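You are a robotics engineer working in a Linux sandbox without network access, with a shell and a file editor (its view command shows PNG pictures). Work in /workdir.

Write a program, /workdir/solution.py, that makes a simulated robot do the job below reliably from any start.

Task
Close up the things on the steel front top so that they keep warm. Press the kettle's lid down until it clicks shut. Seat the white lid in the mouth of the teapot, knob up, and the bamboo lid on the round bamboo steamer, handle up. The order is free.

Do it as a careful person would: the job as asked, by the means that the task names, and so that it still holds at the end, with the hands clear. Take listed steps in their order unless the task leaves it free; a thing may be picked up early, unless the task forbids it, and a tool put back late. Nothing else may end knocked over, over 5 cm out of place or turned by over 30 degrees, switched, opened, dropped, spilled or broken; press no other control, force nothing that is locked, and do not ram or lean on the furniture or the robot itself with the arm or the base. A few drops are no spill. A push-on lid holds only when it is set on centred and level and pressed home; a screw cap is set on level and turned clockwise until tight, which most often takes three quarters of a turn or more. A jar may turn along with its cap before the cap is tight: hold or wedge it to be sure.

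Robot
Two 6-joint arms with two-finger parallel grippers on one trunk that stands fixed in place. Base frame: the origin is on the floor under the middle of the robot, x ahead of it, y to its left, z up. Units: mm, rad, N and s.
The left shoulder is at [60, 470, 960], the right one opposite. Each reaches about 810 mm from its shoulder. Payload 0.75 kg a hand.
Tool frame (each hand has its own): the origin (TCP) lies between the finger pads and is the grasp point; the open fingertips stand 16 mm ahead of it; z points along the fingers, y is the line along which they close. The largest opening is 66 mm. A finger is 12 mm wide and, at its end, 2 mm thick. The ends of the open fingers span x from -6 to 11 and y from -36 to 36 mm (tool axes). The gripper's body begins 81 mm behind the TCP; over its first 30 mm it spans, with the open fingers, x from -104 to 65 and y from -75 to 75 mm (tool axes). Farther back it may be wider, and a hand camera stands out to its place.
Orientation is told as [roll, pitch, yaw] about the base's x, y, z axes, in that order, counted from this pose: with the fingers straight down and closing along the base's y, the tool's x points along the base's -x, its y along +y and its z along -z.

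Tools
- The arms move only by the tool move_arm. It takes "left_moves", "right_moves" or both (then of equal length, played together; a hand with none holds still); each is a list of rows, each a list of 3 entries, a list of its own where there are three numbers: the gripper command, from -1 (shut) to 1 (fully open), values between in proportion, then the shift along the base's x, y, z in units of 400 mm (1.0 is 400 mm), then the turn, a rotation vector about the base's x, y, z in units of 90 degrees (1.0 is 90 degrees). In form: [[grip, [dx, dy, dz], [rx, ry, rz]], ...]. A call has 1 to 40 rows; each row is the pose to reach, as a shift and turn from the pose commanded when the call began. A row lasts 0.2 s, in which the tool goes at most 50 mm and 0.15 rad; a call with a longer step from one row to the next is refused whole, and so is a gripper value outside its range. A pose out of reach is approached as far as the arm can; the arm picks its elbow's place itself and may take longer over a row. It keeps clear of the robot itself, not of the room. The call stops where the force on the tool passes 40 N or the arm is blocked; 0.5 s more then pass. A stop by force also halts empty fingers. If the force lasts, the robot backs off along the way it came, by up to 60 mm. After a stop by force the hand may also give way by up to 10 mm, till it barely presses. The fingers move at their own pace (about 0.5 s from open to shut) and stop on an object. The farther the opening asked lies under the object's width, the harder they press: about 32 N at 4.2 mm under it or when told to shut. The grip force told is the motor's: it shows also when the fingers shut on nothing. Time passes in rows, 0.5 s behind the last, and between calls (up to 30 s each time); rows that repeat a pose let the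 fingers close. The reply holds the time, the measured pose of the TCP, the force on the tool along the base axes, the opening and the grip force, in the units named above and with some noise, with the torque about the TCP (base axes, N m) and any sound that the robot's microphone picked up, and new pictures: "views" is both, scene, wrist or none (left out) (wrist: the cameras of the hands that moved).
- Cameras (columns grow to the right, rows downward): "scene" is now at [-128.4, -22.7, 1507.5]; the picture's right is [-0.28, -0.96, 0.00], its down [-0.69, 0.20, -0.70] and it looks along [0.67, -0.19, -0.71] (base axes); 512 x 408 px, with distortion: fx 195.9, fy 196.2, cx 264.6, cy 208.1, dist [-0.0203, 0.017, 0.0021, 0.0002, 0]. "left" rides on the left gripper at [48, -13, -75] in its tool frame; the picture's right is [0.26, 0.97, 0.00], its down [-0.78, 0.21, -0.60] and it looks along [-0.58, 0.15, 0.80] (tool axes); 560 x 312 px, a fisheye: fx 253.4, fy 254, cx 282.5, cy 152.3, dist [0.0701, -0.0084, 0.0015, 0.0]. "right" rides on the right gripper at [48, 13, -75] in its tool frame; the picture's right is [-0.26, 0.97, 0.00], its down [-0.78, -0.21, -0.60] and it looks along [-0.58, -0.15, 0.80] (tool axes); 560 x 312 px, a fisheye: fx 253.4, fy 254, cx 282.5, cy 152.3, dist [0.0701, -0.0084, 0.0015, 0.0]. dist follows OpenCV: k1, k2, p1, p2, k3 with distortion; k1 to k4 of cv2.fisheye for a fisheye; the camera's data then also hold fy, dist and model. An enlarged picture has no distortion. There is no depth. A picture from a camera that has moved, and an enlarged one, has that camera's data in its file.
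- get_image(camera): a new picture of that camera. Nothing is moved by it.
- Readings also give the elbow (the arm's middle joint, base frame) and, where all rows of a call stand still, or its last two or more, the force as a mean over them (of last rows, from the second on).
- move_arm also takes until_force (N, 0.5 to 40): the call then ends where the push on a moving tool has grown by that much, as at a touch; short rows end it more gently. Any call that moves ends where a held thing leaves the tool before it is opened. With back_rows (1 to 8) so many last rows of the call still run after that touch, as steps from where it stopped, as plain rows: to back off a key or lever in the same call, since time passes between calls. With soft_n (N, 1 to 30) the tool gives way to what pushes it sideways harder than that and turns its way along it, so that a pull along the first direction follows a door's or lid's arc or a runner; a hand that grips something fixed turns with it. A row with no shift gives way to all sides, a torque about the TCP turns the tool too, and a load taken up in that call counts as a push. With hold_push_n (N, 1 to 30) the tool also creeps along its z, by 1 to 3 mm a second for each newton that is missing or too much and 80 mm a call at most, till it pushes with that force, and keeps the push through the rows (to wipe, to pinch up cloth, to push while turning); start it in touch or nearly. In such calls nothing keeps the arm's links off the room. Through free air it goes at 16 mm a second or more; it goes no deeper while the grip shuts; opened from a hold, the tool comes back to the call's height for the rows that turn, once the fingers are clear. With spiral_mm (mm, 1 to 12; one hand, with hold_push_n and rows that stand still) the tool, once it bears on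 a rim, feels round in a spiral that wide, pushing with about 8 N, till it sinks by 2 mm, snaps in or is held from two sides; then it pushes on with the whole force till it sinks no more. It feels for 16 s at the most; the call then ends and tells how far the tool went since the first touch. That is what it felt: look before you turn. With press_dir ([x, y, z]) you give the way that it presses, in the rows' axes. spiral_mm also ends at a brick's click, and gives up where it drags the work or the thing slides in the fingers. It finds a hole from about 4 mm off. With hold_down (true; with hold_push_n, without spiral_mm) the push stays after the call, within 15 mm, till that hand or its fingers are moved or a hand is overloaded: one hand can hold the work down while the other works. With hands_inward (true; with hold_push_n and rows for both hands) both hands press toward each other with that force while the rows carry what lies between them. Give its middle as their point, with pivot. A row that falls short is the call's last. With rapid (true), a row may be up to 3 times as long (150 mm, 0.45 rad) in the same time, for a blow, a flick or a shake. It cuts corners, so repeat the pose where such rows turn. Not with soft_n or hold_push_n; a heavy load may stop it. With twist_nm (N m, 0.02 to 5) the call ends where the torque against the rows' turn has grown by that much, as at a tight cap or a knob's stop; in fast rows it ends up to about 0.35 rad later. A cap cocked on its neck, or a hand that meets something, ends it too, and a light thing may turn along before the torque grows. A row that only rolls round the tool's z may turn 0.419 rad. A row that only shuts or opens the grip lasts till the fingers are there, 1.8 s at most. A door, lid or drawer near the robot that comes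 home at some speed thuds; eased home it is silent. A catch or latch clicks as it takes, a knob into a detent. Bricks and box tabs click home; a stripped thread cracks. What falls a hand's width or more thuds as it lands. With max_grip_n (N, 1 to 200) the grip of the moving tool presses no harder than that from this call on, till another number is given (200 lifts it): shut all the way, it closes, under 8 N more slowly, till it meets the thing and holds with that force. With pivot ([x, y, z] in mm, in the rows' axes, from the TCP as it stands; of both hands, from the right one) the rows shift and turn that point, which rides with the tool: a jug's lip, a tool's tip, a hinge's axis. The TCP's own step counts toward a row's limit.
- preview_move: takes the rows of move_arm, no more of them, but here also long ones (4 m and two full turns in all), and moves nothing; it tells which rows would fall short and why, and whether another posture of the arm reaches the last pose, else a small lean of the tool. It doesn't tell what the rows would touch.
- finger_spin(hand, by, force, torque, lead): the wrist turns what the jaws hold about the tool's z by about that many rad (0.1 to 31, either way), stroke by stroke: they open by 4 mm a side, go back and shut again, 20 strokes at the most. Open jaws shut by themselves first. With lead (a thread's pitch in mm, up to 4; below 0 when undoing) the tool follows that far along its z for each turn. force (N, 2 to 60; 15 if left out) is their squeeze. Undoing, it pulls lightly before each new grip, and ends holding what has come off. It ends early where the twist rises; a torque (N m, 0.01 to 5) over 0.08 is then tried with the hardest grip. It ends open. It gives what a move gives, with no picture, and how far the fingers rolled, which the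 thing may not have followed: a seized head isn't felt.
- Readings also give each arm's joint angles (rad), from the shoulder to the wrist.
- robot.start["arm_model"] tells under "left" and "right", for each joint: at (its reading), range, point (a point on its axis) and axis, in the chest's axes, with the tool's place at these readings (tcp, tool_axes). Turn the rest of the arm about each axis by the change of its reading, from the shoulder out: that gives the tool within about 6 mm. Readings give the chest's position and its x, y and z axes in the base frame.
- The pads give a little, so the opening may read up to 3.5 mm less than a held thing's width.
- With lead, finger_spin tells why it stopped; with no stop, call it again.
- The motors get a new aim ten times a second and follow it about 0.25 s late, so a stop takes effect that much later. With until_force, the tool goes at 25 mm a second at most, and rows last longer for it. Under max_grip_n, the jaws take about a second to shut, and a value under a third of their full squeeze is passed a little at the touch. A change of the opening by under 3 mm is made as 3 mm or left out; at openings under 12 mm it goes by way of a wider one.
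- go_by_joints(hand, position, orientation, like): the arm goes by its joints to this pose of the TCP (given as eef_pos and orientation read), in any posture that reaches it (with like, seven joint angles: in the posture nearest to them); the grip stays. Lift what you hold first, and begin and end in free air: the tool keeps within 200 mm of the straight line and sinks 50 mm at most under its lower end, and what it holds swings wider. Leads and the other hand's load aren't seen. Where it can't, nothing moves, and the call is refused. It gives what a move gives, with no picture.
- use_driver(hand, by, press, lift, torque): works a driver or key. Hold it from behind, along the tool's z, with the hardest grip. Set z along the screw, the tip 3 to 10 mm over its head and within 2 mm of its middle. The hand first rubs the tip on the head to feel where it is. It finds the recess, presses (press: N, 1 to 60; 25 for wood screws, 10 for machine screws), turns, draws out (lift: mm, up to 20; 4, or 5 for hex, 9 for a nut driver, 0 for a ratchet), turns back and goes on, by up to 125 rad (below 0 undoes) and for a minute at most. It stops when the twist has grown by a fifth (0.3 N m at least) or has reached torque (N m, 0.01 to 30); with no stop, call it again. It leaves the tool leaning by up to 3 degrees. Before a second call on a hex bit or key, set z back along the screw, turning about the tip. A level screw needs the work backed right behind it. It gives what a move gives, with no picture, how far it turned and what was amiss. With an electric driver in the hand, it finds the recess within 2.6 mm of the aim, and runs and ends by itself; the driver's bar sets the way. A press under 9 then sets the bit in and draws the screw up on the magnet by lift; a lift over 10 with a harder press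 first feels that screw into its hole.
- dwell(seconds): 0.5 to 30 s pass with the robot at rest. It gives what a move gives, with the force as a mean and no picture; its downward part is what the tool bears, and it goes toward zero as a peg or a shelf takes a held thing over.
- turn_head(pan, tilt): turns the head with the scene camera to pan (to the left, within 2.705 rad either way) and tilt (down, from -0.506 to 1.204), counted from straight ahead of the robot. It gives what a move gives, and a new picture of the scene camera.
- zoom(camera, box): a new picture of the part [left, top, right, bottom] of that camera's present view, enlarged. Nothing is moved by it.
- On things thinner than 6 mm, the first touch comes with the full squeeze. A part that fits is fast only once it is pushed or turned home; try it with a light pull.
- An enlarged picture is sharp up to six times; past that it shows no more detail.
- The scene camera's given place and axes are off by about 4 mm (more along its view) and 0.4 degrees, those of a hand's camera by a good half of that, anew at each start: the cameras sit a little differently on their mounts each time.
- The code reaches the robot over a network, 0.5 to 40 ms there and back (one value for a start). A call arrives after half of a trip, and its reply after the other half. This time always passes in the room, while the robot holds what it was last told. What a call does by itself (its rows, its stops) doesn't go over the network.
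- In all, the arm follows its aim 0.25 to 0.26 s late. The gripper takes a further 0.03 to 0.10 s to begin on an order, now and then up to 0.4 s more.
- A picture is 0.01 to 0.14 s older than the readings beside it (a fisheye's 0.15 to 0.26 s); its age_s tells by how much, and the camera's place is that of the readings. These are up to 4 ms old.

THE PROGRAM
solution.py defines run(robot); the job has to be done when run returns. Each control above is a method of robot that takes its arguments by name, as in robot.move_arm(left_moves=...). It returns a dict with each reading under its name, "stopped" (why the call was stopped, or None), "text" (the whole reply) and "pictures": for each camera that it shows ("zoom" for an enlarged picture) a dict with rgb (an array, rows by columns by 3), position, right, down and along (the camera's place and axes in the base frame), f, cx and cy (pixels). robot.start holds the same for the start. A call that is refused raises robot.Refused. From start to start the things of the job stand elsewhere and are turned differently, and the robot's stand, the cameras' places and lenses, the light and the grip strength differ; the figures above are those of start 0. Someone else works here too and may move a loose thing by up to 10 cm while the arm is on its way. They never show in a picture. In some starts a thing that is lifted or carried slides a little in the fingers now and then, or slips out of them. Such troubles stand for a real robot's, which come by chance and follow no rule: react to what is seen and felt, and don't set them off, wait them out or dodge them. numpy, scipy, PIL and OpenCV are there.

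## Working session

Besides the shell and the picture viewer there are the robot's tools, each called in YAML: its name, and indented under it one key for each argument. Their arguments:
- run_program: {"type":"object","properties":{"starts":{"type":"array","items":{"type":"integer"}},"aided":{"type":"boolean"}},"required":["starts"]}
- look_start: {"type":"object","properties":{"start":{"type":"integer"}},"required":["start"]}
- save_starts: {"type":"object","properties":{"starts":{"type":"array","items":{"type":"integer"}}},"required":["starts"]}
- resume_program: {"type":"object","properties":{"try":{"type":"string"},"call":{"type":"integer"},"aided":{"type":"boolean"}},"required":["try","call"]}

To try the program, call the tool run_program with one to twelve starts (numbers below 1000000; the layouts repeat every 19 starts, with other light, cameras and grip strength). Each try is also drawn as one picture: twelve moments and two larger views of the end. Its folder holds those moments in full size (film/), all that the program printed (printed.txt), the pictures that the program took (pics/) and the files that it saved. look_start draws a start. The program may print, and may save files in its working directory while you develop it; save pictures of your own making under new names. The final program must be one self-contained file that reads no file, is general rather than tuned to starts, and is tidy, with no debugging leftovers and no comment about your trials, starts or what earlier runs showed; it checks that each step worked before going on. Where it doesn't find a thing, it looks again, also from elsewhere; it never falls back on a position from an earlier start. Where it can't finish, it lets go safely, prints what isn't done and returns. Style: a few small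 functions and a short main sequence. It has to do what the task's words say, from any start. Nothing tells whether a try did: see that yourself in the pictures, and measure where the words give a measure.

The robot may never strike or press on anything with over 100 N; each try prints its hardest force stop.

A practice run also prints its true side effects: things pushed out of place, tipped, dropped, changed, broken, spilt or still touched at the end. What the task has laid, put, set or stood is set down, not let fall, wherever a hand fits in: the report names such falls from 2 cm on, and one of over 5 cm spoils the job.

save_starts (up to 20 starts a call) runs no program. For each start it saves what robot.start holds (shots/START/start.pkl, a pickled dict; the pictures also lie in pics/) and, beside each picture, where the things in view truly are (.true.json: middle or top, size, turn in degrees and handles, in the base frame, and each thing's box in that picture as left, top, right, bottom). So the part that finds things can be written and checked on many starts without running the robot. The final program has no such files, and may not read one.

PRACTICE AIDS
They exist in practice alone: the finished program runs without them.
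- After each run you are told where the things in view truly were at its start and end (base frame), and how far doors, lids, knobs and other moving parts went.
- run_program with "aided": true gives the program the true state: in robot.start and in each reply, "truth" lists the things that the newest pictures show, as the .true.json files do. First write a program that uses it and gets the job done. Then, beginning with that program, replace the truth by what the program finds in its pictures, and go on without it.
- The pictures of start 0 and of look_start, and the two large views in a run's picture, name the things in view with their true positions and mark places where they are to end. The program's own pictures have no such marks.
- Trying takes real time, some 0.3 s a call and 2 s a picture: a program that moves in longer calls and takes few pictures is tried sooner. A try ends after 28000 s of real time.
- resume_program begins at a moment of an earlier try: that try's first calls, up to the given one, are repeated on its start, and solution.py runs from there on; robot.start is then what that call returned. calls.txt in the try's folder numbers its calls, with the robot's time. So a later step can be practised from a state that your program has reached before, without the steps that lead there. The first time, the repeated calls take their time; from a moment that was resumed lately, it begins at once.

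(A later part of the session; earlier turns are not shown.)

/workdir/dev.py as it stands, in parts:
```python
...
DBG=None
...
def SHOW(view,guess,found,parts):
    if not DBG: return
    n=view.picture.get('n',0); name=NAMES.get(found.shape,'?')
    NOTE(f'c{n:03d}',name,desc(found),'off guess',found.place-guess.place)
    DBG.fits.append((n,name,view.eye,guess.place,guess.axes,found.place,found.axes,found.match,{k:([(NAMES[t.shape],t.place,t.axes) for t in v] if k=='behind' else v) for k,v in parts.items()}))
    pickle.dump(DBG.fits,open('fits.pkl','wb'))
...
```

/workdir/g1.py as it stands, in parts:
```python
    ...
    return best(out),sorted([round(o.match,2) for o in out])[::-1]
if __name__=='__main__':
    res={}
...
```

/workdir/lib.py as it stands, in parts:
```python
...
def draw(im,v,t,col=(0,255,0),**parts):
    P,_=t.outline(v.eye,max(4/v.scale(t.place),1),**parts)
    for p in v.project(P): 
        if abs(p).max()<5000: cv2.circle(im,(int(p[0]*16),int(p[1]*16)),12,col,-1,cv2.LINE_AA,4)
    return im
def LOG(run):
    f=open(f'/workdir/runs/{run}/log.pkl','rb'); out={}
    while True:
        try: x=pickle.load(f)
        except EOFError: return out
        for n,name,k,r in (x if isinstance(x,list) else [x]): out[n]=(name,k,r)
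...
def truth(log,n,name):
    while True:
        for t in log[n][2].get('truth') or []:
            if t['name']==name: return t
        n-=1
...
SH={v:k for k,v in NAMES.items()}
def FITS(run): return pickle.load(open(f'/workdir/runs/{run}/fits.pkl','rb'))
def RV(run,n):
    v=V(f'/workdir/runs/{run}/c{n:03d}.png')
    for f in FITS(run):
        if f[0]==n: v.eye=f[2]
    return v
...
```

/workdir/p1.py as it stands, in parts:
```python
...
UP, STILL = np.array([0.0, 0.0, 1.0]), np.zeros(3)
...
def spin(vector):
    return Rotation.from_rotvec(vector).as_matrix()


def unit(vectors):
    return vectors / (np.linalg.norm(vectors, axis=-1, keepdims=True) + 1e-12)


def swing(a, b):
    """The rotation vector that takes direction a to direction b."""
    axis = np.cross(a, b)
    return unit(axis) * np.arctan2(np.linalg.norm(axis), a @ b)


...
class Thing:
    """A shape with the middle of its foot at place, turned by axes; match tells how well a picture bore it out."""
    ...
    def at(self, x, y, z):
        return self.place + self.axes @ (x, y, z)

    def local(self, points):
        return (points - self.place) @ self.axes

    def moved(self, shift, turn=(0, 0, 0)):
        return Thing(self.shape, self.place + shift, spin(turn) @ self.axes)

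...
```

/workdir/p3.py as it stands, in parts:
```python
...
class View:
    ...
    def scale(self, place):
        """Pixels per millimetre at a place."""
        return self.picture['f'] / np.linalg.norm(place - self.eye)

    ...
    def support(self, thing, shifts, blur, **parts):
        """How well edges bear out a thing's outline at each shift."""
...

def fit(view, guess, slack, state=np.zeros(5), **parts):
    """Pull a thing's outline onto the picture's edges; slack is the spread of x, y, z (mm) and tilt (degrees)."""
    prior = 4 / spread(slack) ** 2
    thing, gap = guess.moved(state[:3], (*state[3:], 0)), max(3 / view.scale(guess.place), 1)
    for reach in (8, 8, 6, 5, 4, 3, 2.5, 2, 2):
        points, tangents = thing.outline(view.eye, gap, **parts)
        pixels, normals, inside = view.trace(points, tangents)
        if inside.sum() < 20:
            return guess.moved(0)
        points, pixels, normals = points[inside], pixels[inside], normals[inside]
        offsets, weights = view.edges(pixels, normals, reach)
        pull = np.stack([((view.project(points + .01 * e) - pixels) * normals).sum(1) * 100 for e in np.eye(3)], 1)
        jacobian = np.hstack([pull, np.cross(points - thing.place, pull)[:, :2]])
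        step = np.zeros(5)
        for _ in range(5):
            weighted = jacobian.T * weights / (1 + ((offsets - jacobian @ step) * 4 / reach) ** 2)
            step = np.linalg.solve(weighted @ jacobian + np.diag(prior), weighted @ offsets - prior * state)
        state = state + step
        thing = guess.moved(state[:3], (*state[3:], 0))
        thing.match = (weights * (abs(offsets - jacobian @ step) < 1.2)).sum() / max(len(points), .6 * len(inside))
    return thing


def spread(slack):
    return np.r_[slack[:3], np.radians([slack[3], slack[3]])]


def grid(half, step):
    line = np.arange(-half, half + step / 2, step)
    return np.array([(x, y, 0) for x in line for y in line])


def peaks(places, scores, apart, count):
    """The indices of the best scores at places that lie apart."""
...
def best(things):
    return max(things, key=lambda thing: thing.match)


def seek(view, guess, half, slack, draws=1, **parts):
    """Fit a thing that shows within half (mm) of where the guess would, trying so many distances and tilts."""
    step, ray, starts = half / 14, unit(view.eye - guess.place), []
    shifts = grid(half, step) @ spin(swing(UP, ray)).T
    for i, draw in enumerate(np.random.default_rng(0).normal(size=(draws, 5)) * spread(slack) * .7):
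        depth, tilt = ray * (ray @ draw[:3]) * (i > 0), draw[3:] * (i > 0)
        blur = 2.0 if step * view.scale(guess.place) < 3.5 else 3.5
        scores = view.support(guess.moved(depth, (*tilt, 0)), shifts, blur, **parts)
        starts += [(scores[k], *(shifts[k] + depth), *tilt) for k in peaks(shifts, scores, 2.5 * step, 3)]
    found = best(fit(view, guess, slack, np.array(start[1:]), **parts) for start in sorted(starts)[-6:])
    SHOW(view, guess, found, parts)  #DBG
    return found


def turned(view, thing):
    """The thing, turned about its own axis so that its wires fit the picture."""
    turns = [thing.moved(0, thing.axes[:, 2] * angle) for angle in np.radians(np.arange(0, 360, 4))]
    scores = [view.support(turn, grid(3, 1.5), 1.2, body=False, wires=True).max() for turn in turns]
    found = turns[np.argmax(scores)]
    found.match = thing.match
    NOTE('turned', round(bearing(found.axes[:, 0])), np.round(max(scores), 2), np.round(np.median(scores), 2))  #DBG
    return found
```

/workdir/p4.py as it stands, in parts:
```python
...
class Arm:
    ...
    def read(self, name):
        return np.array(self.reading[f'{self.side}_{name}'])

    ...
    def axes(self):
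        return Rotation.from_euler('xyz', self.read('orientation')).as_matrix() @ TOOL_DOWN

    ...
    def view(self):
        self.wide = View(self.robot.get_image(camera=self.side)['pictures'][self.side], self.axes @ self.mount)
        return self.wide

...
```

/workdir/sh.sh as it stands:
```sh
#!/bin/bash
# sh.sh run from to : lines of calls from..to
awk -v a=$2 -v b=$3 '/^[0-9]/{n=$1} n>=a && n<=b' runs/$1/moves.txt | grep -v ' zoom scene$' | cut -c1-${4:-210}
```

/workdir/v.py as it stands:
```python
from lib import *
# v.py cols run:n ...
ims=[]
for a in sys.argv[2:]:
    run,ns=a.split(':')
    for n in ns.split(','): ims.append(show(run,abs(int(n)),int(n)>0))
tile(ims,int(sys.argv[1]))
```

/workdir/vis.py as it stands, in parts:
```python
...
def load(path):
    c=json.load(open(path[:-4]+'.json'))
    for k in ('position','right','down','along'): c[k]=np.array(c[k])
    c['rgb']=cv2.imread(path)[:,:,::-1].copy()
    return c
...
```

View /workdir/start0/pics/000_scene.png

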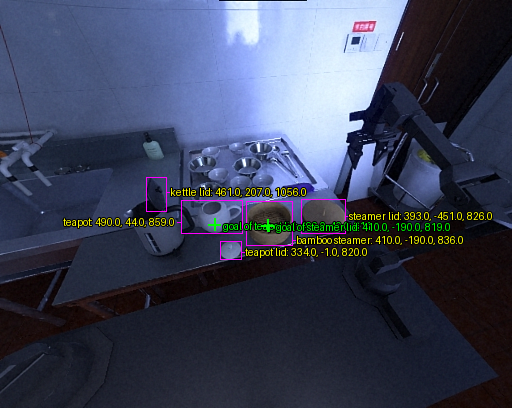

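```bash
cd /workdir && export OMP_NUM_THREADS=1 && python3 v.py 3 012_start3:50,51,55,84,85,89 && ./sh.sh 012_start3 1 100 170 | head -150
```

```text
1 move L n14 d[ 53. -154.2 -27.1] -> [ 288.6 518.4 1152.8] [ 1 -10 0] F[ 0 -2 6] w65.9
2 move R n10 d[-10.9 -49.7 -8.4] -> [ 288. -521.2 1154.6] [ 0 -10 0] F[-1 -2 5] w65.9
3 turn pan=-0.1 tilt=0.8
   # c004 kettle [558.1 312.4 800. ] lean [ 0. -0.] m0.39 off guess [-1.9 -2.6  0. ]
   # turned 0 8.6 0.99
   # c005 kettle [ 582.  -655.4  800. ] lean [0. 0.] m0.15 off guess [ 7.  -0.4 -0. ]
   # turned -148 7.72 2.16
   # c006 kettle [622.9  84.7 800. ] lean [-0.   0.1] m0.19 off guess [-12.1 -15.3  -0. ]
   # turned -112 4.52 1.82
7 move [kettle [560, 279, 898]/0] L n20 d[ 175.2 -301.9 13.9] -> [ 462.8 217.4 1161.4] [ 1 -34 0] F[-10 8 -7] w0.0
8 move L n14 d[ 61. -0.9 -74.7] -> [ 523.8 215.5 1085.8] [ 0 -35 0] F[-14 11 -7] w0.0
   # c009 kettle [557.8 312.5 800.1] lean [ 0.1 -0. ] m0.37 off guess [-0.3  0.1  0.1]
   # turned 4 8.49 0.96
10 move [kettle lid [561, 307, 999]/-0.0] L n15 d[ -0. 106.3 -38.7] -> [ 527.8 321.6 1035.7] [ 0 -34 0] F[17 -8 3] w0.0 ['heard: click']
11 move L n17 d[ -0. -0. -55.] -> [ 524.5 323.3 1021.2] [ 0 -35 0] F[-10 4 -6] w0.0 until_force=14 ['stopped in row 11 (left hand): the force on the tool changed by as mu
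12 move L n12 d[-30. 0. 80.] -> [ 494.9 323. 1109.2] [ 0 -35 0] F[2 0 8] w0.0
   # RESULT kettle True
13 move L n19 d[-204.9 197. 40.8] -> [ 292.8 519.6 1146.4] [ 0 -9 0] F[6 2 7] w0.0
14 turn pan=-0.1 tilt=0.8
   # c015 teapot [587.3  92.8 800.1] lean [-0.1 -0.1] m0.74 off guess [-2.7 -2.2  0.1]
   # c016 teapot [346.9  55.3 800.1] lean [-0.1 -0. ] m0.19 off guess [1.9 0.3 0.1]
   # c017 teapot [ 509.1 -183.4  799.9] lean [-0.  0.] m0.24 off guess [ 9.1 -8.4 -0.1]
18 turn pan=-0.1 tilt=0.8
   # c019 teapot lid [436.3  68.  800. ] lean [-0.1 -0.1] m0.88 off guess [-3.7  3.  -0. ]
   # c020 teapot lid [662.7  12.8 799.9] lean [ 0.1 -0. ] m0.22 off guess [-2.3  2.8 -0.1]
   # c021 teapot lid [585.2  85.9 800. ] lean [-0.  0.] m0.22 off guess [-19.8   0.9  -0. ]
22 move L n24 d[ 78.2 -434.5 -112.9] -> [ 367.9 85.8 1036.8] [ 0 -43 -14] F[ 0 -3 5] w65.6
23 move [teapot lid [486, 17, 820]/0] L n16 d[ 3.4 -0.6 -138.3] -> [371.5 88.9 894.9] [ 1 -41 -16] F[-6 10 3] w65.6
24 get_ left
   # c024 teapot lid [441.3  51.2 825. ] lean [ 2.3 -5.3] m0.31 off guess [  5.  -16.8  25. ]
25 move L n4 d[0. 0. 0.] -> [371.7 88.7 895.1] [ 1 -41 -15] F[-5 12 2] w44.6
   # RESULT teapot False
26 move L n17 d[ 0. 0. 214.9] -> [ 374.4 83.3 1096.9] [ 2 -40 -17] F[ 9 -18 6] w44.6
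27 move L n24 d[-84.4 436.7 53.1] -> [ 292.1 523.9 1163.8] [ -2 -11 1] F[ 8 5 10] w44.6
28 turn pan=-0.1 tilt=0.8
   # c029 teapot [587.3  92.8 800.1] lean [-0.1 -0.1] m0.73 off guess [-2.7 -2.2  0.1]
   # c030 teapot [385.2  15.2 800. ] lean [0. 0.] m0.16 off guess [0.2 0.2 0. ]
   # c031 teapot [ 509.1 -183.5  799.9] lean [-0.  0.] m0.24 off guess [ 9.1 -8.5 -0.1]
32 turn pan=-0.1 tilt=0.8
   # c033 teapot lid [485.8  19.4 799.9] lean [-0.1 -0.1] m0.85 off guess [-4.2 -0.6 -0.1]
   # c034 teapot lid [657.5  10.9 800. ] lean [-0.  0.] m0.22 off guess [-7.5  0.9 -0. ]
   # c035 teapot lid [586.   85.2 800. ] lean [-0.  0.] m0.22 off guess [-19.    0.2  -0. ]
36 move L n26 d[ 128.5 -487.4 -130.4] -> [ 413.1 32.6 1032.1] [ 1 -43 -15] F[-3 3 2] w65.6
37 move L n17 d[ 7.7 4.1 -133.7] -> [421. 42.5 897.5] [ 0 -42 -15] F[-9 14 2] w65.6
38 get_ left
   # c038 teapot lid [485.5  21.3 795.2] lean [ 0.5 -0.5] m0.77 off guess [-0.3  1.8 -4.7]
   # miss [ 62.8 -21.  -58.8]
39 move L n14 d[ 48.5 -17.3 -33.8] -> [472.5 23.8 865.5] [ -1 -42 -15] F[ 2 -4 4] w44.6
40 get_ left
   # c040 teapot lid [486.1  21.7 796.1] lean [ 0.8 -0.3] m0.80 off guess [0.6 0.5 0.9]
   # miss [ 12.1  -1.8 -25.9]
41 move L n11 d[ 12.3 -1.8 -13.9] -> [484.9 20.5 853.4] [ 0 -42 -15] F[0 0 4] w44.6
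42 get_ left
   # c042 teapot lid [486.1  21.7 796.2] lean [ 0.6 -0.4] m0.78 off guess [0.  0.  0.1]
   # miss [ -0.4   1.5 -13.7]
43 move L n7 d[ -0. -0. -12.7] -> [484.3 20.2 841.5] [ 0 -42 -15] F[ 1 -3 5] w44.6
   # miss [ 0.2  1.8 -1.8]
44 move [teapot lid [486, 15, 820]/0] L n4 d[0. 0. 0.] -> [484.5 20.1 841.4] [ 0 -42 -15] F[ 2 -3 6] w18.6
45 move [teapot lid [488, 18, 948]/3] L n21 d[ 0. 0. 156.3] -> [486.3 20.8 969.2] [ 2 -40 -16] F[ 5 -5 -5] w18.6
46 move [teapot lid [484, 15, 1002]/2] L n12 d[-1.8 -0.7 28.5] -> [ 481.7 18.7 1023.2] [ -2 -44 -13] F[0 1 3] w18.6
47 move [teapot lid [488, 17, 975]/0] L n12 d[ 2.8 1.4 -25.5] -> [485.8 20.1 995.9] [ 0 -42 -15] F[ 4 -3 4] w18.6
48 move [teapot lid [586, 90, 975]/0] L n19 d[99.2 72.9 1.8] -> [584.4 92.7 998.6] [ 0 -42 -15] F[ 3 -2 6] w18.6
49 move [teapot lid [585, 90, 972]/1] R n27 d[ 164.7 506.6 -127.4] -> [ 450.9 -14.5 1017.7] [ 0 -42 47] F[-12 -12 -4] w65.9
50 get_ right
   # c050 teapot [584.7  82.3 792. ] lean [3. 1.] m0.60 off guess [ -2.6 -10.5  -8.2]
51 zoom right
   # c051 teapot [587.3  84.4 794.5] lean [ 0.9 -0.3] m0.66 off guess [2.7 2.1 2.6]
   # c051 teapot lid [586.9  85.2 948.1] lean [ 1.5 -0.4] m0.75 off guess [3.1 3.6 1.2]
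   # off [-2.9  1.6 43. ] lean [-0.1 -0.6 -0. ] TRUE [-5.  0. 43.] tilt 1
52 move [teapot lid [587, 89, 951]/0] L n14 d[ 2.5 -1.5 -25.6] -> [585.2 91.8 974.4] [ 0 -42 -15] F[ 2 -2 6] w18.6
53 zoom [teapot lid [587, 89, 951]/1] right
   # c053 teapot [587.3  84.4 794.6] lean [ 1.  -0.3] m0.66 off guess [-0.   0.1  0.1]
   # c053 teapot lid [588.3  84.1 926.7] lean [ 1.6 -0.3] m0.76 off guess [ 0.6 -0.3  2.8]
   # off [-1.2  0.2 21.6] lean [-0.1 -0.6 -0. ] TRUE [-3. -1. 22.] tilt 1
54 move [teapot lid [589, 87, 929]/0] L n12 d[ -0. -0. -25.6] -> [587.8 90.7 952.2] [ 0 -43 -15] F[ 9 -7 11] w18.6
55 zoom right
   # c055 teapot [587.4  84.3 794.5] lean [ 1.  -0.3] m0.59 off guess [ 0.1 -0.2 -0.1]
   # c055 teapot lid [591.6  83.4 903.6] lean [ 1.1 -0.2] m0.59 off guess [ 0.7  0.4 -0.9]
   # off [ 2.4 -0.4 -1.4] lean [ 0.  -0.1 -0. ] TRUE [-1. -3.  0.] tilt 0
56 move [teapot lid [591, 86, 929]/0] [teapot [590, 93, 860]/0] L n8 d[0. 0. 0.] -> [589.2 90.3 952. ] [ 0 -44 -15] F[ 5 -5 17] w18.6 hold_push_n=15 press_dir=[0, 0, -1]
57 move [teapot lid [591, 87, 929]/0] [teapot [590, 93, 859]/0] L n4 d[0. 0. 0.] -> [589.4 90.2 952.3] [ 0 -44 -15] F[-3 2 -1] w39.7 ["left hand out of reach, approached 
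58 move L n15 d[-16.2 4.3 43.6] -> [569.9 97.3 977.2] [ -1 -46 -14] F[ 2 -3 7] w39.7
59 zoom right
   # c059 teapot [587.2  83.6 794.5] lean [ 1.  -0.3] m0.63 off guess [-0.2 -0.7 -0.1]
   # c059 teapot lid [593.4  82.8 903.8] lean [1.5 0. ] m0.80 off guess [ 1.8 -0.6  0.2]
   # off [ 4.5 -0.3 -1.1] lean [ 0.3 -0.6 -0. ] TRUE [ 1. -2.  0.] tilt 0
60 move R n14 d[-30.9 0. 92.3] -> [ 424.8 -13.4 1105.3] [ -1 -42 47] F[7 9 7] w65.9
61 move R n28 d[-134.8 -506.6 44.7] -> [ 289. -522.8 1160.5] [ 1 -10 0] F[ 7 -4 10] w65.9
   # RESULT teapot True
62 move L n17 d[-149.9 0. 132.8] -> [ 419.7 94.3 1101.9] [ 0 -45 -16] F[ 3 -3 2] w39.7
63 move L n25 d[-129.7 425.7 48.1] -> [ 290.9 522.8 1157. ] [ -1 -10 1] F[10 3 11] w39.7
64 turn pan=-0.1 tilt=0.8
   # c065 bamboo steamer [ 510.1 -160.1  798.9] lean [ 0. -0.] m0.63 off guess [-4.9 -0.1 -1.1]
   # c066 bamboo steamer [ 500.1 -399.2  801.2] lean [-0.7  0.4] m0.39 off guess [0.1 0.8 1.2]
   # c067 bamboo steamer [ 448.8 -143.8  800.1] lean [-0.1  0. ] m0.22 off guess [-1.2  1.2  0.1]
68 turn pan=-0.1 tilt=0.8
   # c069 steamer lid [ 541.  -424.9  800. ] lean [-0.1  0.1] m0.94 off guess [1.  0.1 0. ]
   # turned 168 4.63 1.11
   # c070 steamer lid [ 559.5 -170.7  799.9] lean [ 0.1 -0.1] m0.44 off guess [-0.5 -0.7 -0.1]
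   # turned -180 3.74 2.22
   # c071 steamer lid [ 510.1 -160.2  800.1] lean [ 0.1 -0. ] m0.45 off guess [ 5.1 -0.2  0.1]
   # turned 4 5.16 2.0
72 move R n17 d[ 188.7 111.5 -112.7] -> [ 473. -409.8 1047.3] [ -1 -21 -12] F[-12 -2 -7] w65.9
73 move R n15 d[ 5.1 -1.6 -134.5] -> [ 479.3 -413.2 915.6] [ 0 -20 -12] F[1 0 6] w65.9
74 get_ right
   # c074 steamer lid [ 538.4 -430.4  799.3] lean [0.6 0.1] m0.62 off guess [-2.6 -5.6 -0.8]
   # miss [ 60.5 -17.3 -58.5]
75 move R n11 d[ 46.1 -14.2 -33.5] -> [ 527. -427. 881.1] [ 0 -20 -12] F[-2 -3 4] w45.1
76 get_ right
   # c076 steamer lid [ 539.8 -428.1  800.3] lean [1.1 0.5] m0.57 off guess [1.4 2.4 1. ]
   # miss [ 14.6  -0.8 -23.1]
77 move R n10 d[ 14.8 -0.7 -11.1] -> [ 539.5 -427. 869.8] [ 0 -20 -12] F[2 0 6] w45.1
78 get_ right
   # c078 steamer lid [ 539.9 -427.3  800.5] lean [1.2 0.5] m0.56 off guess [0.1 0.8 0.2]
   # miss [  2.3  -0.  -11.6]
79 move R n6 d[ -0. -0. -10.6] -> [ 540.7 -426.5 859.8] [ 0 -20 -12] F[ 2 -1 7] w45.1
   # miss [ 1.1 -0.5 -1.6]
80 move [steamer lid [542, -427, 826]/0] R n4 d[0. 0. 0.] -> [ 541.3 -426.8 859. ] [ 0 -20 -12] F[5 0 8] w7.3
81 move [steamer lid [541, -428, 926]/1] R n16 d[ 0. 0. 103.6] -> [ 541. -427.9 959.3] [ 0 -19 -12] F[6 0 4] w7.3
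82 move [steamer lid [511, -159, 925]/0] R n27 d[-30.1 268.2 3.3] -> [ 510.7 -160.5 963.7] [ 0 -21 35] F[4 1 5] w7.3
83 move [steamer lid [511, -159, 924]/0] L n26 d[ 38.2 -494.5 -134.2] -> [ 326. 29.7 1019.4] [ 0 -43 -54] F[-7 10 -3] w65.6
84 get_ left
   # c084 bamboo steamer [ 506.5 -157.4  805.1] lean [0.4 0.6] m0.40 off guess [-3.6  2.7  6.3]
85 zoom [steamer lid [510, -159, 924]/0] left
   # c085 bamboo steamer [ 508.8 -158.4  804.1] lean [ 0.2 -0.2] m0.44 off guess [ 2.3 -1.  -1. ]
   # c085 steamer lid [ 510.2 -154.   891.9] lean [ 0.4 -0. ] m0.59 off guess [  3.8   4.3 -20.3]
   # off [ 1.1  4.6 24.3] lean [ 0.1 -0.2 -0. ] TRUE [ 1.  4. 35.] tilt 0
86 move [steamer lid [510, -163, 918]/0] R n12 d[-1.1 -4.6 -7.8] -> [ 509.6 -164.3 956.3] [ 0 -20 34] F[2 0 5] w7.3
87 zoom left
   # c087 bamboo steamer [ 509.2 -158.7  804.1] lean [ 0.2 -0.2] m0.50 off guess [ 0.4 -0.4 -0. ]
   # c087 steamer lid [ 510.3 -158.6  886.4] lean [0.4 0. ] m0.62 off guess [ 1.2 -0.8  1.9]
   # off [ 0.8  0.4 18.8] lean [ 0.2 -0.2 -0. ] TRUE [ 1.  0. 29.] tilt 0
88 move [steamer lid [510, -163, 896]/0] R n11 d[ -0. -0. -22.8] -> [ 510. -164. 934.2] [ 0 -20 34] F[2 0 5] w7.3
89 zoom left
   # c089 bamboo steamer [ 511.9 -160.9  804.2] lean [ 0.1 -0.2] m0.66 off guess [ 2.7 -2.1  0.1]
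   # c089 steamer lid [ 510.4 -158.3  863.9] lean [0.3 0.3] m0.88 off guess [-0.3 -0.  -0.4]
   # off [-1.7  2.8 -3.8] lean [ 0.5 -0.2 -0. ] TRUE [1. 0. 7.] tilt 0
90 move [steamer lid [510, -163, 889]/0] R n4 d[0. 0. 0.] -> [ 509.8 -164. 933.8] [ 0 -20 34] F[-5 -3 -2] w40.5
91 move R n15 d[-7. -4.8 48.5] -> [ 504.1 -171.9 980.9] [ 0 -21 34] F[-2 -2 3] w40.5
92 zoom left
   # c092 bamboo steamer [ 512.  -161.3  804.1] lean [-0.  -0.1] m0.57 off guess [ 0.1 -0.4 -0.1]
   # c092 steamer lid [ 509.5 -157.9  857. ] lean [0.2 0.2] m0.83 off guess [-0.9  0.4 -7. ]
   # off [ -2.6   3.4 -10.6] lean [ 0.3 -0.2 -0. ] TRUE [1. 0. 0.] tilt 0
93 move L n14 d[ 0. 0. 90.6] -> [ 329.4 26.5 1116.5] [ 1 -44 -55] F[ 1 -1 6] w65.6
94 move L n27 d[-39.4 493.5 33.5] -> [ 292.4 520.3 1148.4] [-1 -9 0] F[7 3 9] w65.6
   # RESULT steamer True
95 move R n16 d[-84.1 0. 129.1] -> [ 422.3 -166.8 1105.8] [ 0 -20 34] F[8 7 8] w40.5
96 move R n22 d[-132.3 -353.2 44.2] -> [ 291.2 -522.1 1158. ] [ 1 -10 0] F[ 8 -5 9] w40.5
```

View /workdir/m.png

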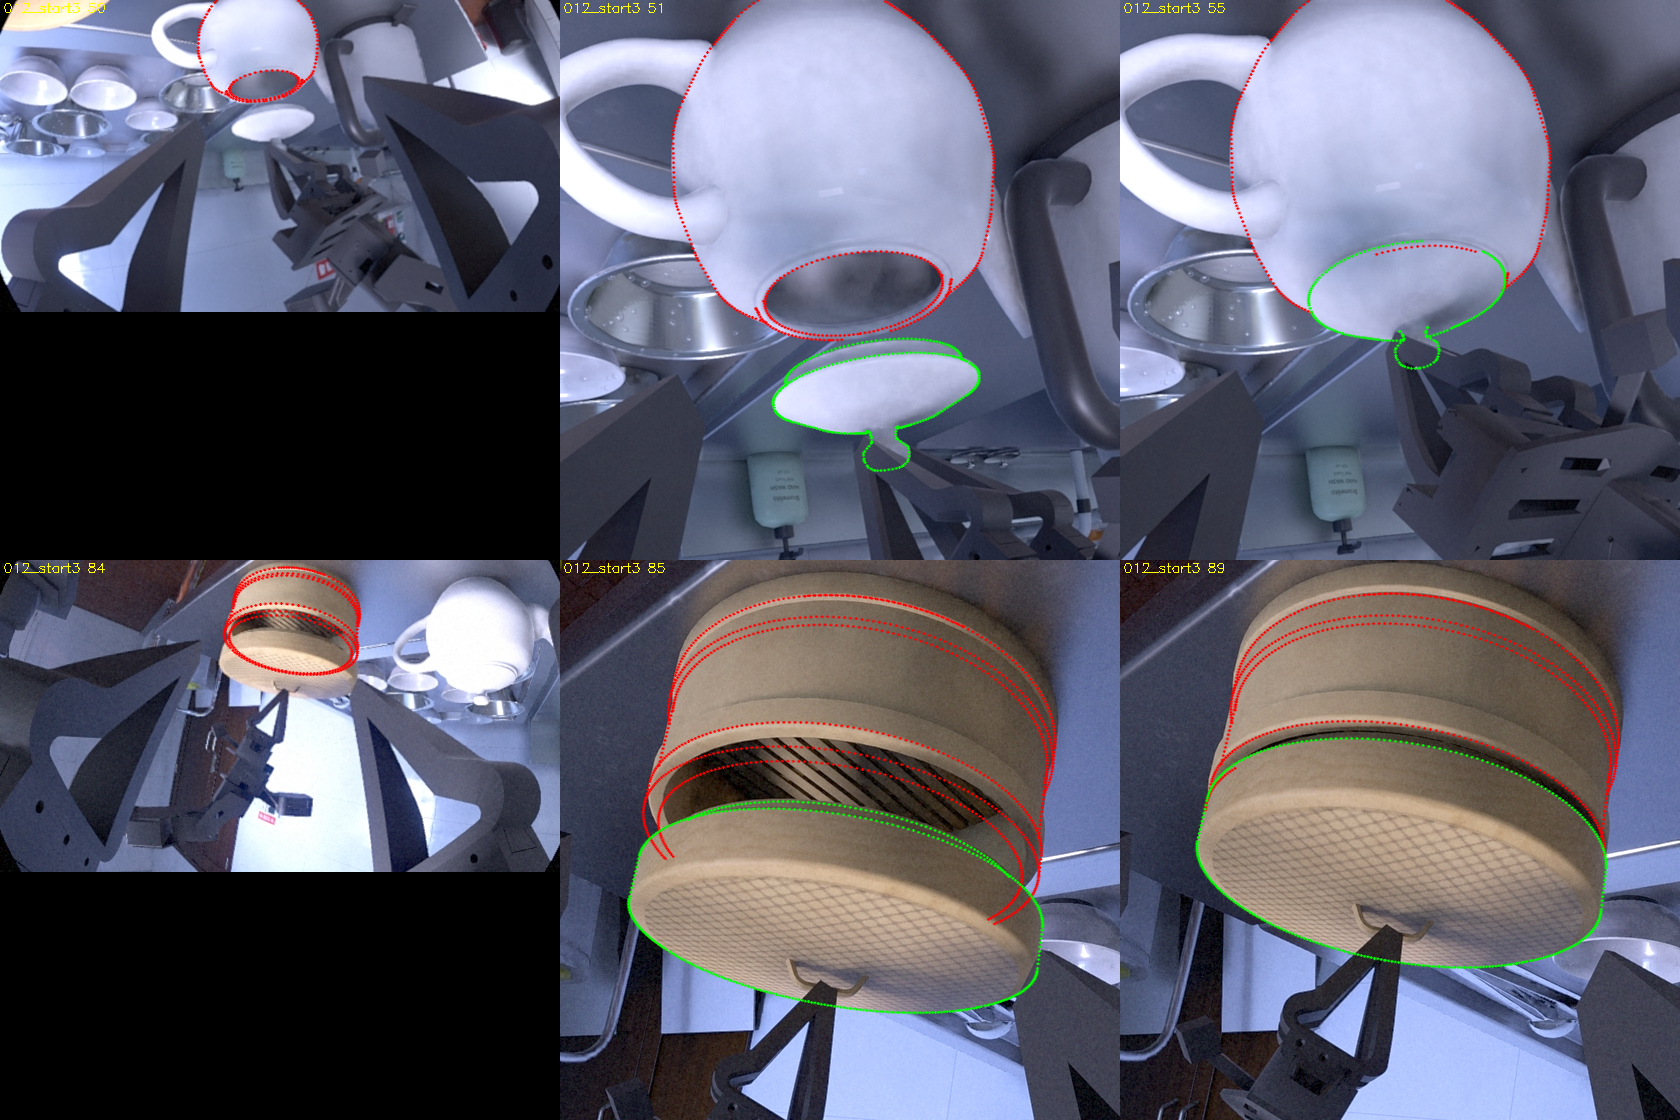

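```bash
cd /workdir && cat runs/012_start4/printed.txt; grep -nE "left the tool|RESULT|w1[0-9]\.|w7\.|w[0-9]\.[0-9] " runs/012_start4/moves.txt | cut -c1-260; tail -5 runs/012_start4/calls.txt
```

```text
kettle True
teapot False
teapot False
teapot False
steamer False
steamer False
steamer False
20:10 move [kettle lid [511, 306, 999]/-0.0] L n15 d[ 0.1 106.3 -38.8] -> [ 476. 311.5 1033.8] [ 1 -34 -1] F[13 -9 4] w0.0 ['heard: click']
21:11 move L n17 d[ -0. -0. -55.] -> [ 473.2 312.8 1016.7] [ 1 -35 0] F[-9 4 -6] w0.0 until_force=14 ['stopped in row 11 (left hand): the force on the tool changed by as much as was asked; the commanded pose now l']
23:   # RESULT kettle True
54:30 move [teapot lid [404, 67, 820]/0] L n4 d[0. 0. 0.] -> [405.8 84.2 840. ] [ 0 -33 -15] F[-3 8 3] w18.8
55:31 move [teapot lid [414, 60, 820]/0] L n21 d[ 0. 0. 156.6] -> [416.5 77.1 906. ] [ -2 -34 -13] F[0 0 0] w0.0 ['stopped in row 7 (left hand): the held thing left the tool; the commanded pose is now the measured one']
56:   # RESULT teapot False
78:   # RESULT teapot False
100:   # RESULT teapot False
135:78 move [steamer lid [422, -461, 826]/0] R n4 d[0. 0. 0.] -> [ 423.2 -458.5 860.4] [ 0 -20 0] F[ 2 -1 8] w7.1
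136:79 move [steamer lid [435, -460, 826]/0] R n15 d[ 0. 0. 101.8] -> [ 437.1 -460.3 915.8] [ 0 -23 0] F[-1 0 0] w0.0 ['stopped in row 5 (right hand): the held thing left the tool; the commanded pose is now the measured one']
137:   # RESULT steamer False
172:98 move [steamer lid [435, -461, 826]/0] R n4 d[0. 0. 0.] -> [ 436.7 -457.7 861.2] [ 0 -20 -4] F[ 4 -1 8] w7.1
173:99 move [steamer lid [451, -451, 826]/0] R n15 d[ 0. 0. 100.9] -> [ 452.1 -459. 966.5] [ 1 -23 -4] F[-2 -1 -2] w0.0 ['stopped in row 8 (right hand): the held thing left the tool; the commanded pose is now the measured one']
174:   # RESULT steamer False
209:118 move [steamer lid [451, -452, 826]/0] R n4 d[0. 0. 0.] -> [ 451.3 -448. 860.1] [ 0 -20 -8] F[-6 -2 3] w7.1
210:119 move [steamer lid [452, -450, 926]/1] R n15 d[ 0. 0. 102.1] -> [ 452.3 -448.5 960.6] [ 0 -19 -8] F[ 4 -1 4] w7.1
211:120 move [steamer lid [506, -352, 864]/29] [bamboo steamer [529, -187, 836]/0] R n26 d[ 80.9 254.9 1.6] -> [ 515.6 -270.9 997. ] [ 1 -24 18] F[-7 -4 -4] w0.0 ['stopped in row 15 (right hand): the held thing left the tool; the commanded pose is now the meas
212:   # RESULT steamer False
118 229.2 s move_arm
119 232.7 s move_arm
120 236.8 s move_arm
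121 240.1 s move_arm
122 244.2 s move_arm
```

View /workdir/runs/012_start4/film.png

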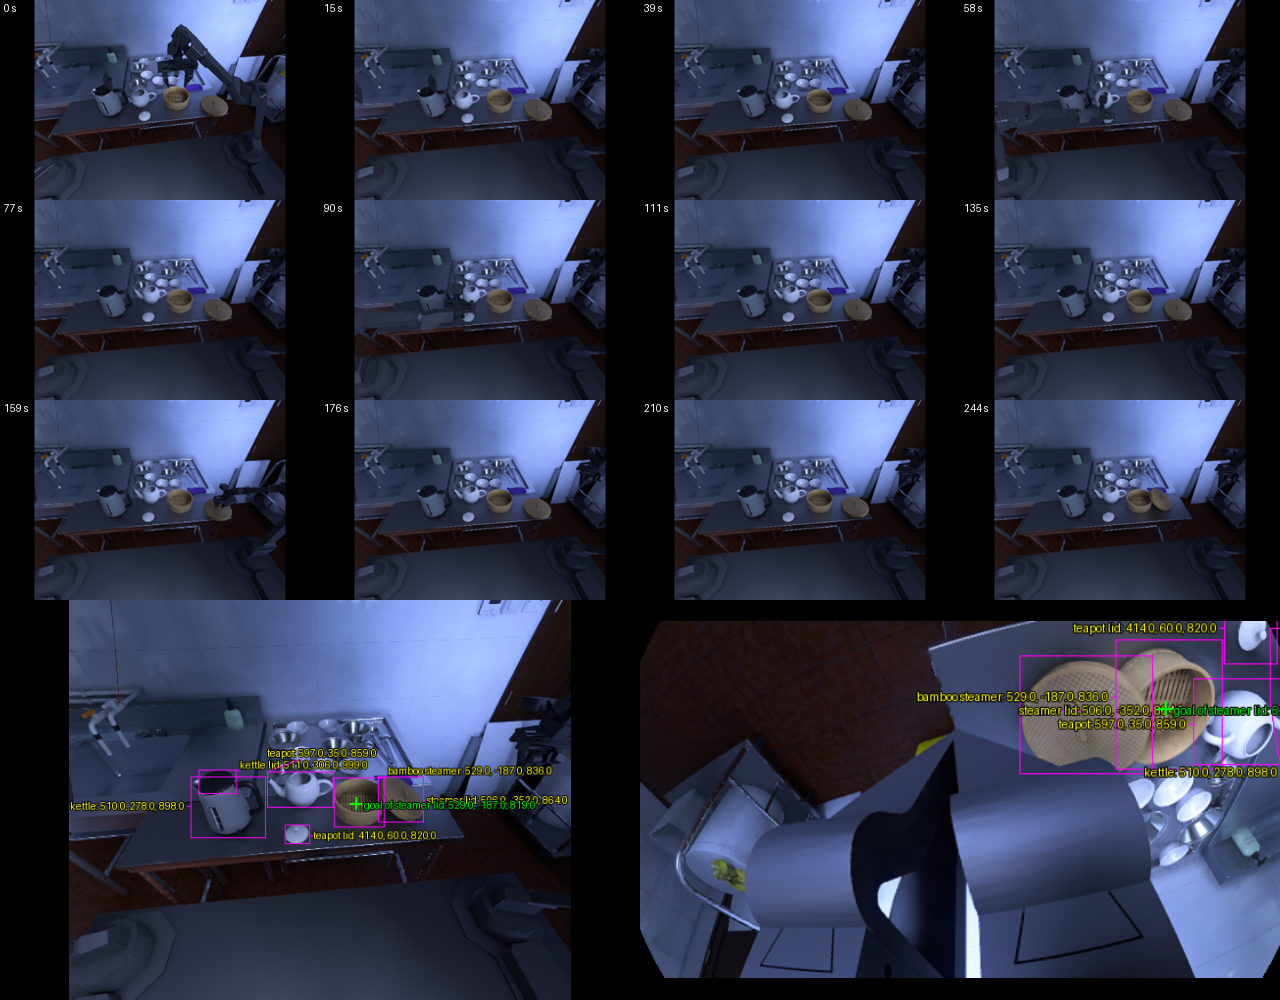

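```bash
cd /workdir && mkdir -p old/v2 && cp p?.py dev.py old/v2/ && python3 - <<'E'
s=open('p3.py').read()
a=s.index('def seek('); b=s.index('def turned(')
s=s[:a]+'''def scatter(thing, slack, count):
    """The thing, and so many poses round it."""
    draws = np.random.default_rng(0).normal(size=(count, 5)) * spread(slack) * .7
    return [thing] + [thing.moved(draw[:3], (*draw[3:], 0)) for draw in draws]


def seek(view, guesses, half, slack, **parts):
    """Fit a thing that shows within half (mm) of where one of the guesses would."""
    step, starts = half / 10, []
    blur = 2.0 if step * view.scale(guesses[0].place) < 3.5 else 3.5
    for guess in guesses:
        shifts = grid(half, step) @ spin(swing(UP, view.eye - guess.place)).T
        scores = view.support(guess, shifts, blur, **parts)
        starts += [(scores[k], guess, np.r_[shifts[k], 0, 0]) for k in peaks(shifts, scores, 2.5 * step, 3)]
    starts.sort(key=lambda start: -start[0])
    found = best(fit(view, guess, slack, state, **parts) for _, guess, state in starts[:8])
    SHOW(view, guesses[0], found, parts)  #DBG
    return found


'''+s[b:]
s=s.replace("def fit(view, guess, slack, state=np.zeros(5), **parts):","def fit(view, guess, slack, state, **parts):")
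open('p3.py','w').write(s)
E
cat > g4.py <<'E'
from lib import *
import os,glob,time
from multiprocessing import Pool
def sessions(run):
    L=LOG(run); F=FITS(run); out=[]; last=None; done=set()
    for f in F:
        if f[1] in('teapot','bamboo steamer') and L[f[0]][0]=='zoom' and L[f[0]][1]['camera']!='scene' and f[0] not in done:
            n=f[0]; done.add(n); lids=[g for g in F if g[0]==n and 'lid' in g[1]]
            if not lids: continue
            if ONLY and ONLY not in f[1]: continue
            v=RV(run,n); lid=Thing(SH[lids[-1][1]],lids[-1][5],lids[-1][6]); ves=Thing(SH[f[1]],f[5],f[6])
            if last and last[0]==f[1] and n-last[1]<6: ves=last[2]
            else:
                ves=seek(v,scatter(ves,(15,15,15,3),30),15,(15,15,15,3),behind=[lid])
                lid=seek(v,scatter(lid,(15,15,15,8),40),20,(10,10,10,4),behind=[ves])
            ves=seek(v,[ves],5,(3,3,2,.3),behind=[lid])
            lid=seek(v,scatter(lid,(6,6,6,4),12),8,(6,6,6,3),behind=[ves]); last=f[1],n,ves
            a,b=truth(L,n,lids[-1][1]),truth(L,n,f[1])
            T=np.array(a['centre'])-b['centre']-([0,-4,-59.5] if f[1]=='teapot' else [0,0,-35.5])
            out.append(dict(run=run,n=n,vname=f[1],lname=lids[-1][1],ves=(ves.place,ves.axes,ves.match),lid=(lid.place,lid.axes,lid.match),T=T,tilt=a['tilt'],eye=v.eye))
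    return out
def report(D,each=False):
    import itertools
    for name in ('teapot','bamboo steamer'):
        E=[]
        for run,ds in itertools.groupby([d for d in D if d['vname']==name],lambda d:d['run']):
            es=[]
            for d in ds:
                ves=Thing(SH[name],*d['ves']); lid=Thing(SH[d['lname']],*d['lid'])
                e=ves.local(lid.at(0,0,20 if name=='teapot' else 25.5))-d['T']; u=unit((ves.place-d['eye'])*[1,1,0])
                es.append([e@u,e@np.cross(UP,u),e[2],np.degrees(np.linalg.norm(swing(lid.axes[:,2],ves.axes[:,2])))-d['tilt'],ves.match*100,lid.match*100])
                if each: print('    ',d['n'],np.array(es[-1]),d['T'])
            es=np.array(es); E.append(np.median(es,0)); print(name,run,len(es),'med',np.median(es,0),'sd',es.std(0)[:4],'min',es.min(0)[4:])
        if E: print('ALL',np.mean(E,0).round(2).tolist(),np.std(E,0).round(2).tolist())
ONLY=os.environ.get('ONLY')
if __name__=='__main__':
    runs=sys.argv[2:]; t=time.time()
    with Pool(2) as p: D=sum(p.map(sessions,runs,1),[])
    report(D); pickle.dump(D,open(sys.argv[1],'wb')); print(time.time()-t,len(D))
E
export OMP_NUM_THREADS=1; python3 g4.py D2.pkl 012_start0 012_start3 012_start6 012_start8 012_start10 011_start3 011_start4 011_start8 011_start10; python3 -c "
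import json;print([ (t['name'],t.get('size')) for t in json.load(open('shots/0/pics/000_scene.true.json'))] if 0 else open([f for f in __import__('glob').glob('shots/0/**/*scene*.true.json',recursive=True)][0]).read()[:1800])"
```

```text
teapot 012_start0 4 med [ 3.1 -0.1  0.3  0.2 65.8 70.5] sd [0.5 0.5 0.3 0.3] min [64.4 58.9]
teapot 012_start3 4 med [ 3.3 -0.2  0.2 -0.  64.  74.8] sd [0.8 0.2 0.5 0.5] min [57.4 61.5]
teapot 012_start6 8 med [ 2.4  0.1  0.6  0.2 66.5 65. ] sd [0.9 0.2 0.5 0.3] min [59.3 42.8]
teapot 012_start8 9 med [ 2.7  0.4  0.3  0.2 65.8 73.4] sd [0.8 0.4 0.4 0.5] min [60.8 54.5]
teapot 012_start10 4 med [ 3.5  0.4  0.2  0.2 60.2 62.8] sd [1.  0.3 0.4 0.4] min [57.5 61.5]
teapot 011_start4 6 med [ 4.  -0.5  0.8  0.1 63.2 72.4] sd [0.4 0.2 0.6 0.6] min [56.4 68.6]
ALL [3.17, 0.01, 0.39, 0.15, 64.26, 69.8] [0.51, 0.34, 0.25, 0.09, 2.13, 4.42]
bamboo steamer 012_start0 35 med [ 0.4 -0.1  0.  -0.4 65.6 68.3] sd [2.  0.7 5.8 0.8] min [53.  42.9]
bamboo steamer 012_start3 4 med [ 0.4  0.2  0.1  0.2 64.3 69.2] sd [0.3 0.2 0.3 0.1] min [61.9 58.4]
bamboo steamer 012_start6 6 med [-0.1 -0.  -0.   0.5 58.8 67.4] sd [0.2 0.3 0.3 0.2] min [52.6 64.7]
bamboo steamer 012_start8 10 med [ 0.3 -0.   0.4  0.3 70.2 64.8] sd [0.4 0.3 0.6 0.4] min [65.9 62.1]
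bamboo steamer 012_start10 25 med [ 0.3 -0.4  0.   0.  72.  66.5] sd [1.4 0.6 1.1 0.5] min [67.5 44.5]
bamboo steamer 011_start3 8 med [ 0.1  0.2  0.9  0.3 65.8 65.8] sd [1.4 0.2 0.2 0.4] min [62.1 62.8]
bamboo steamer 011_start4 10 med [-1.4  0.4  0.8 -0.4 64.  67.3] sd [1.4 0.7 0.4 0.3] min [61.4 58.4]
bamboo steamer 011_start8 5 med [-0.4 -0.1  0.6 -0.7 70.  66.4] sd [1.1 0.3 0.3 0.6] min [67.6 58.4]
bamboo steamer 011_start10 5 med [ 0.2 -0.1  0.5  0.3 71.3 66.7] sd [1.3 0.3 0.4 0.6] min [69.1 64.5]
ALL [-0.02, 0.01, 0.38, 0.01, 66.9, 66.93] [0.55, 0.21, 0.35, 0.37, 4.07, 1.24]
148.99848651885986 143
{"time_s": 0.0, "things": [{"name": "kettle lid", "centre": [461.0, 207.0, 1056.0], "handles": [[460.0, 186.0, 1076.0]], "moves": "turns", "axis": [1.0, 0.0, 0.0], "pivot": [460.0, 198.0, 999.0], "now": 81.8, "shut_open": [0.0, 82.0], "box": [146, 177, 166, 211]}, {"name": "teapot lid", "centre": [334.0, -1.0, 820.0], "size": [86.0, 86.0, 40.0], "yaw": -20.0, "tilt": 0, "foot_top_z": [800.0, 840.0], "handles": [[334.0, -1.0, 836.0]], "box": [220, 241, 241, 259]}, {"name": "teapot", "centre": [490.0, 44.0, 859.0], "size": [253.0, 140.0, 119.0], "yaw": -90.0, "tilt": 0, "foot_top_z": [800.0, 919.0], "handles": [[490.0, -77.0, 868.0]], "box": [181, 200, 242, 233]}, {"name": "steamer lid", "centre": [393.0, -451.0, 826.0], "size": [200.0, 200.0, 51.0], "yaw": 147.0, "tilt": 0, "foot_top_z": [800.0, 851.0], "handles": [[393.0, -451.0, 850.0]], "box": [301, 199, 345, 233]}, {"name": "bamboo steamer", "centre": [410.0, -190.0, 836.0], "size": [200.0, 200.0, 71.0], "yaw": -90.0, "tilt": 0, "foot_top_z": [800.0, 871.0], "box": [246, 201, 292, 245]}]}
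```

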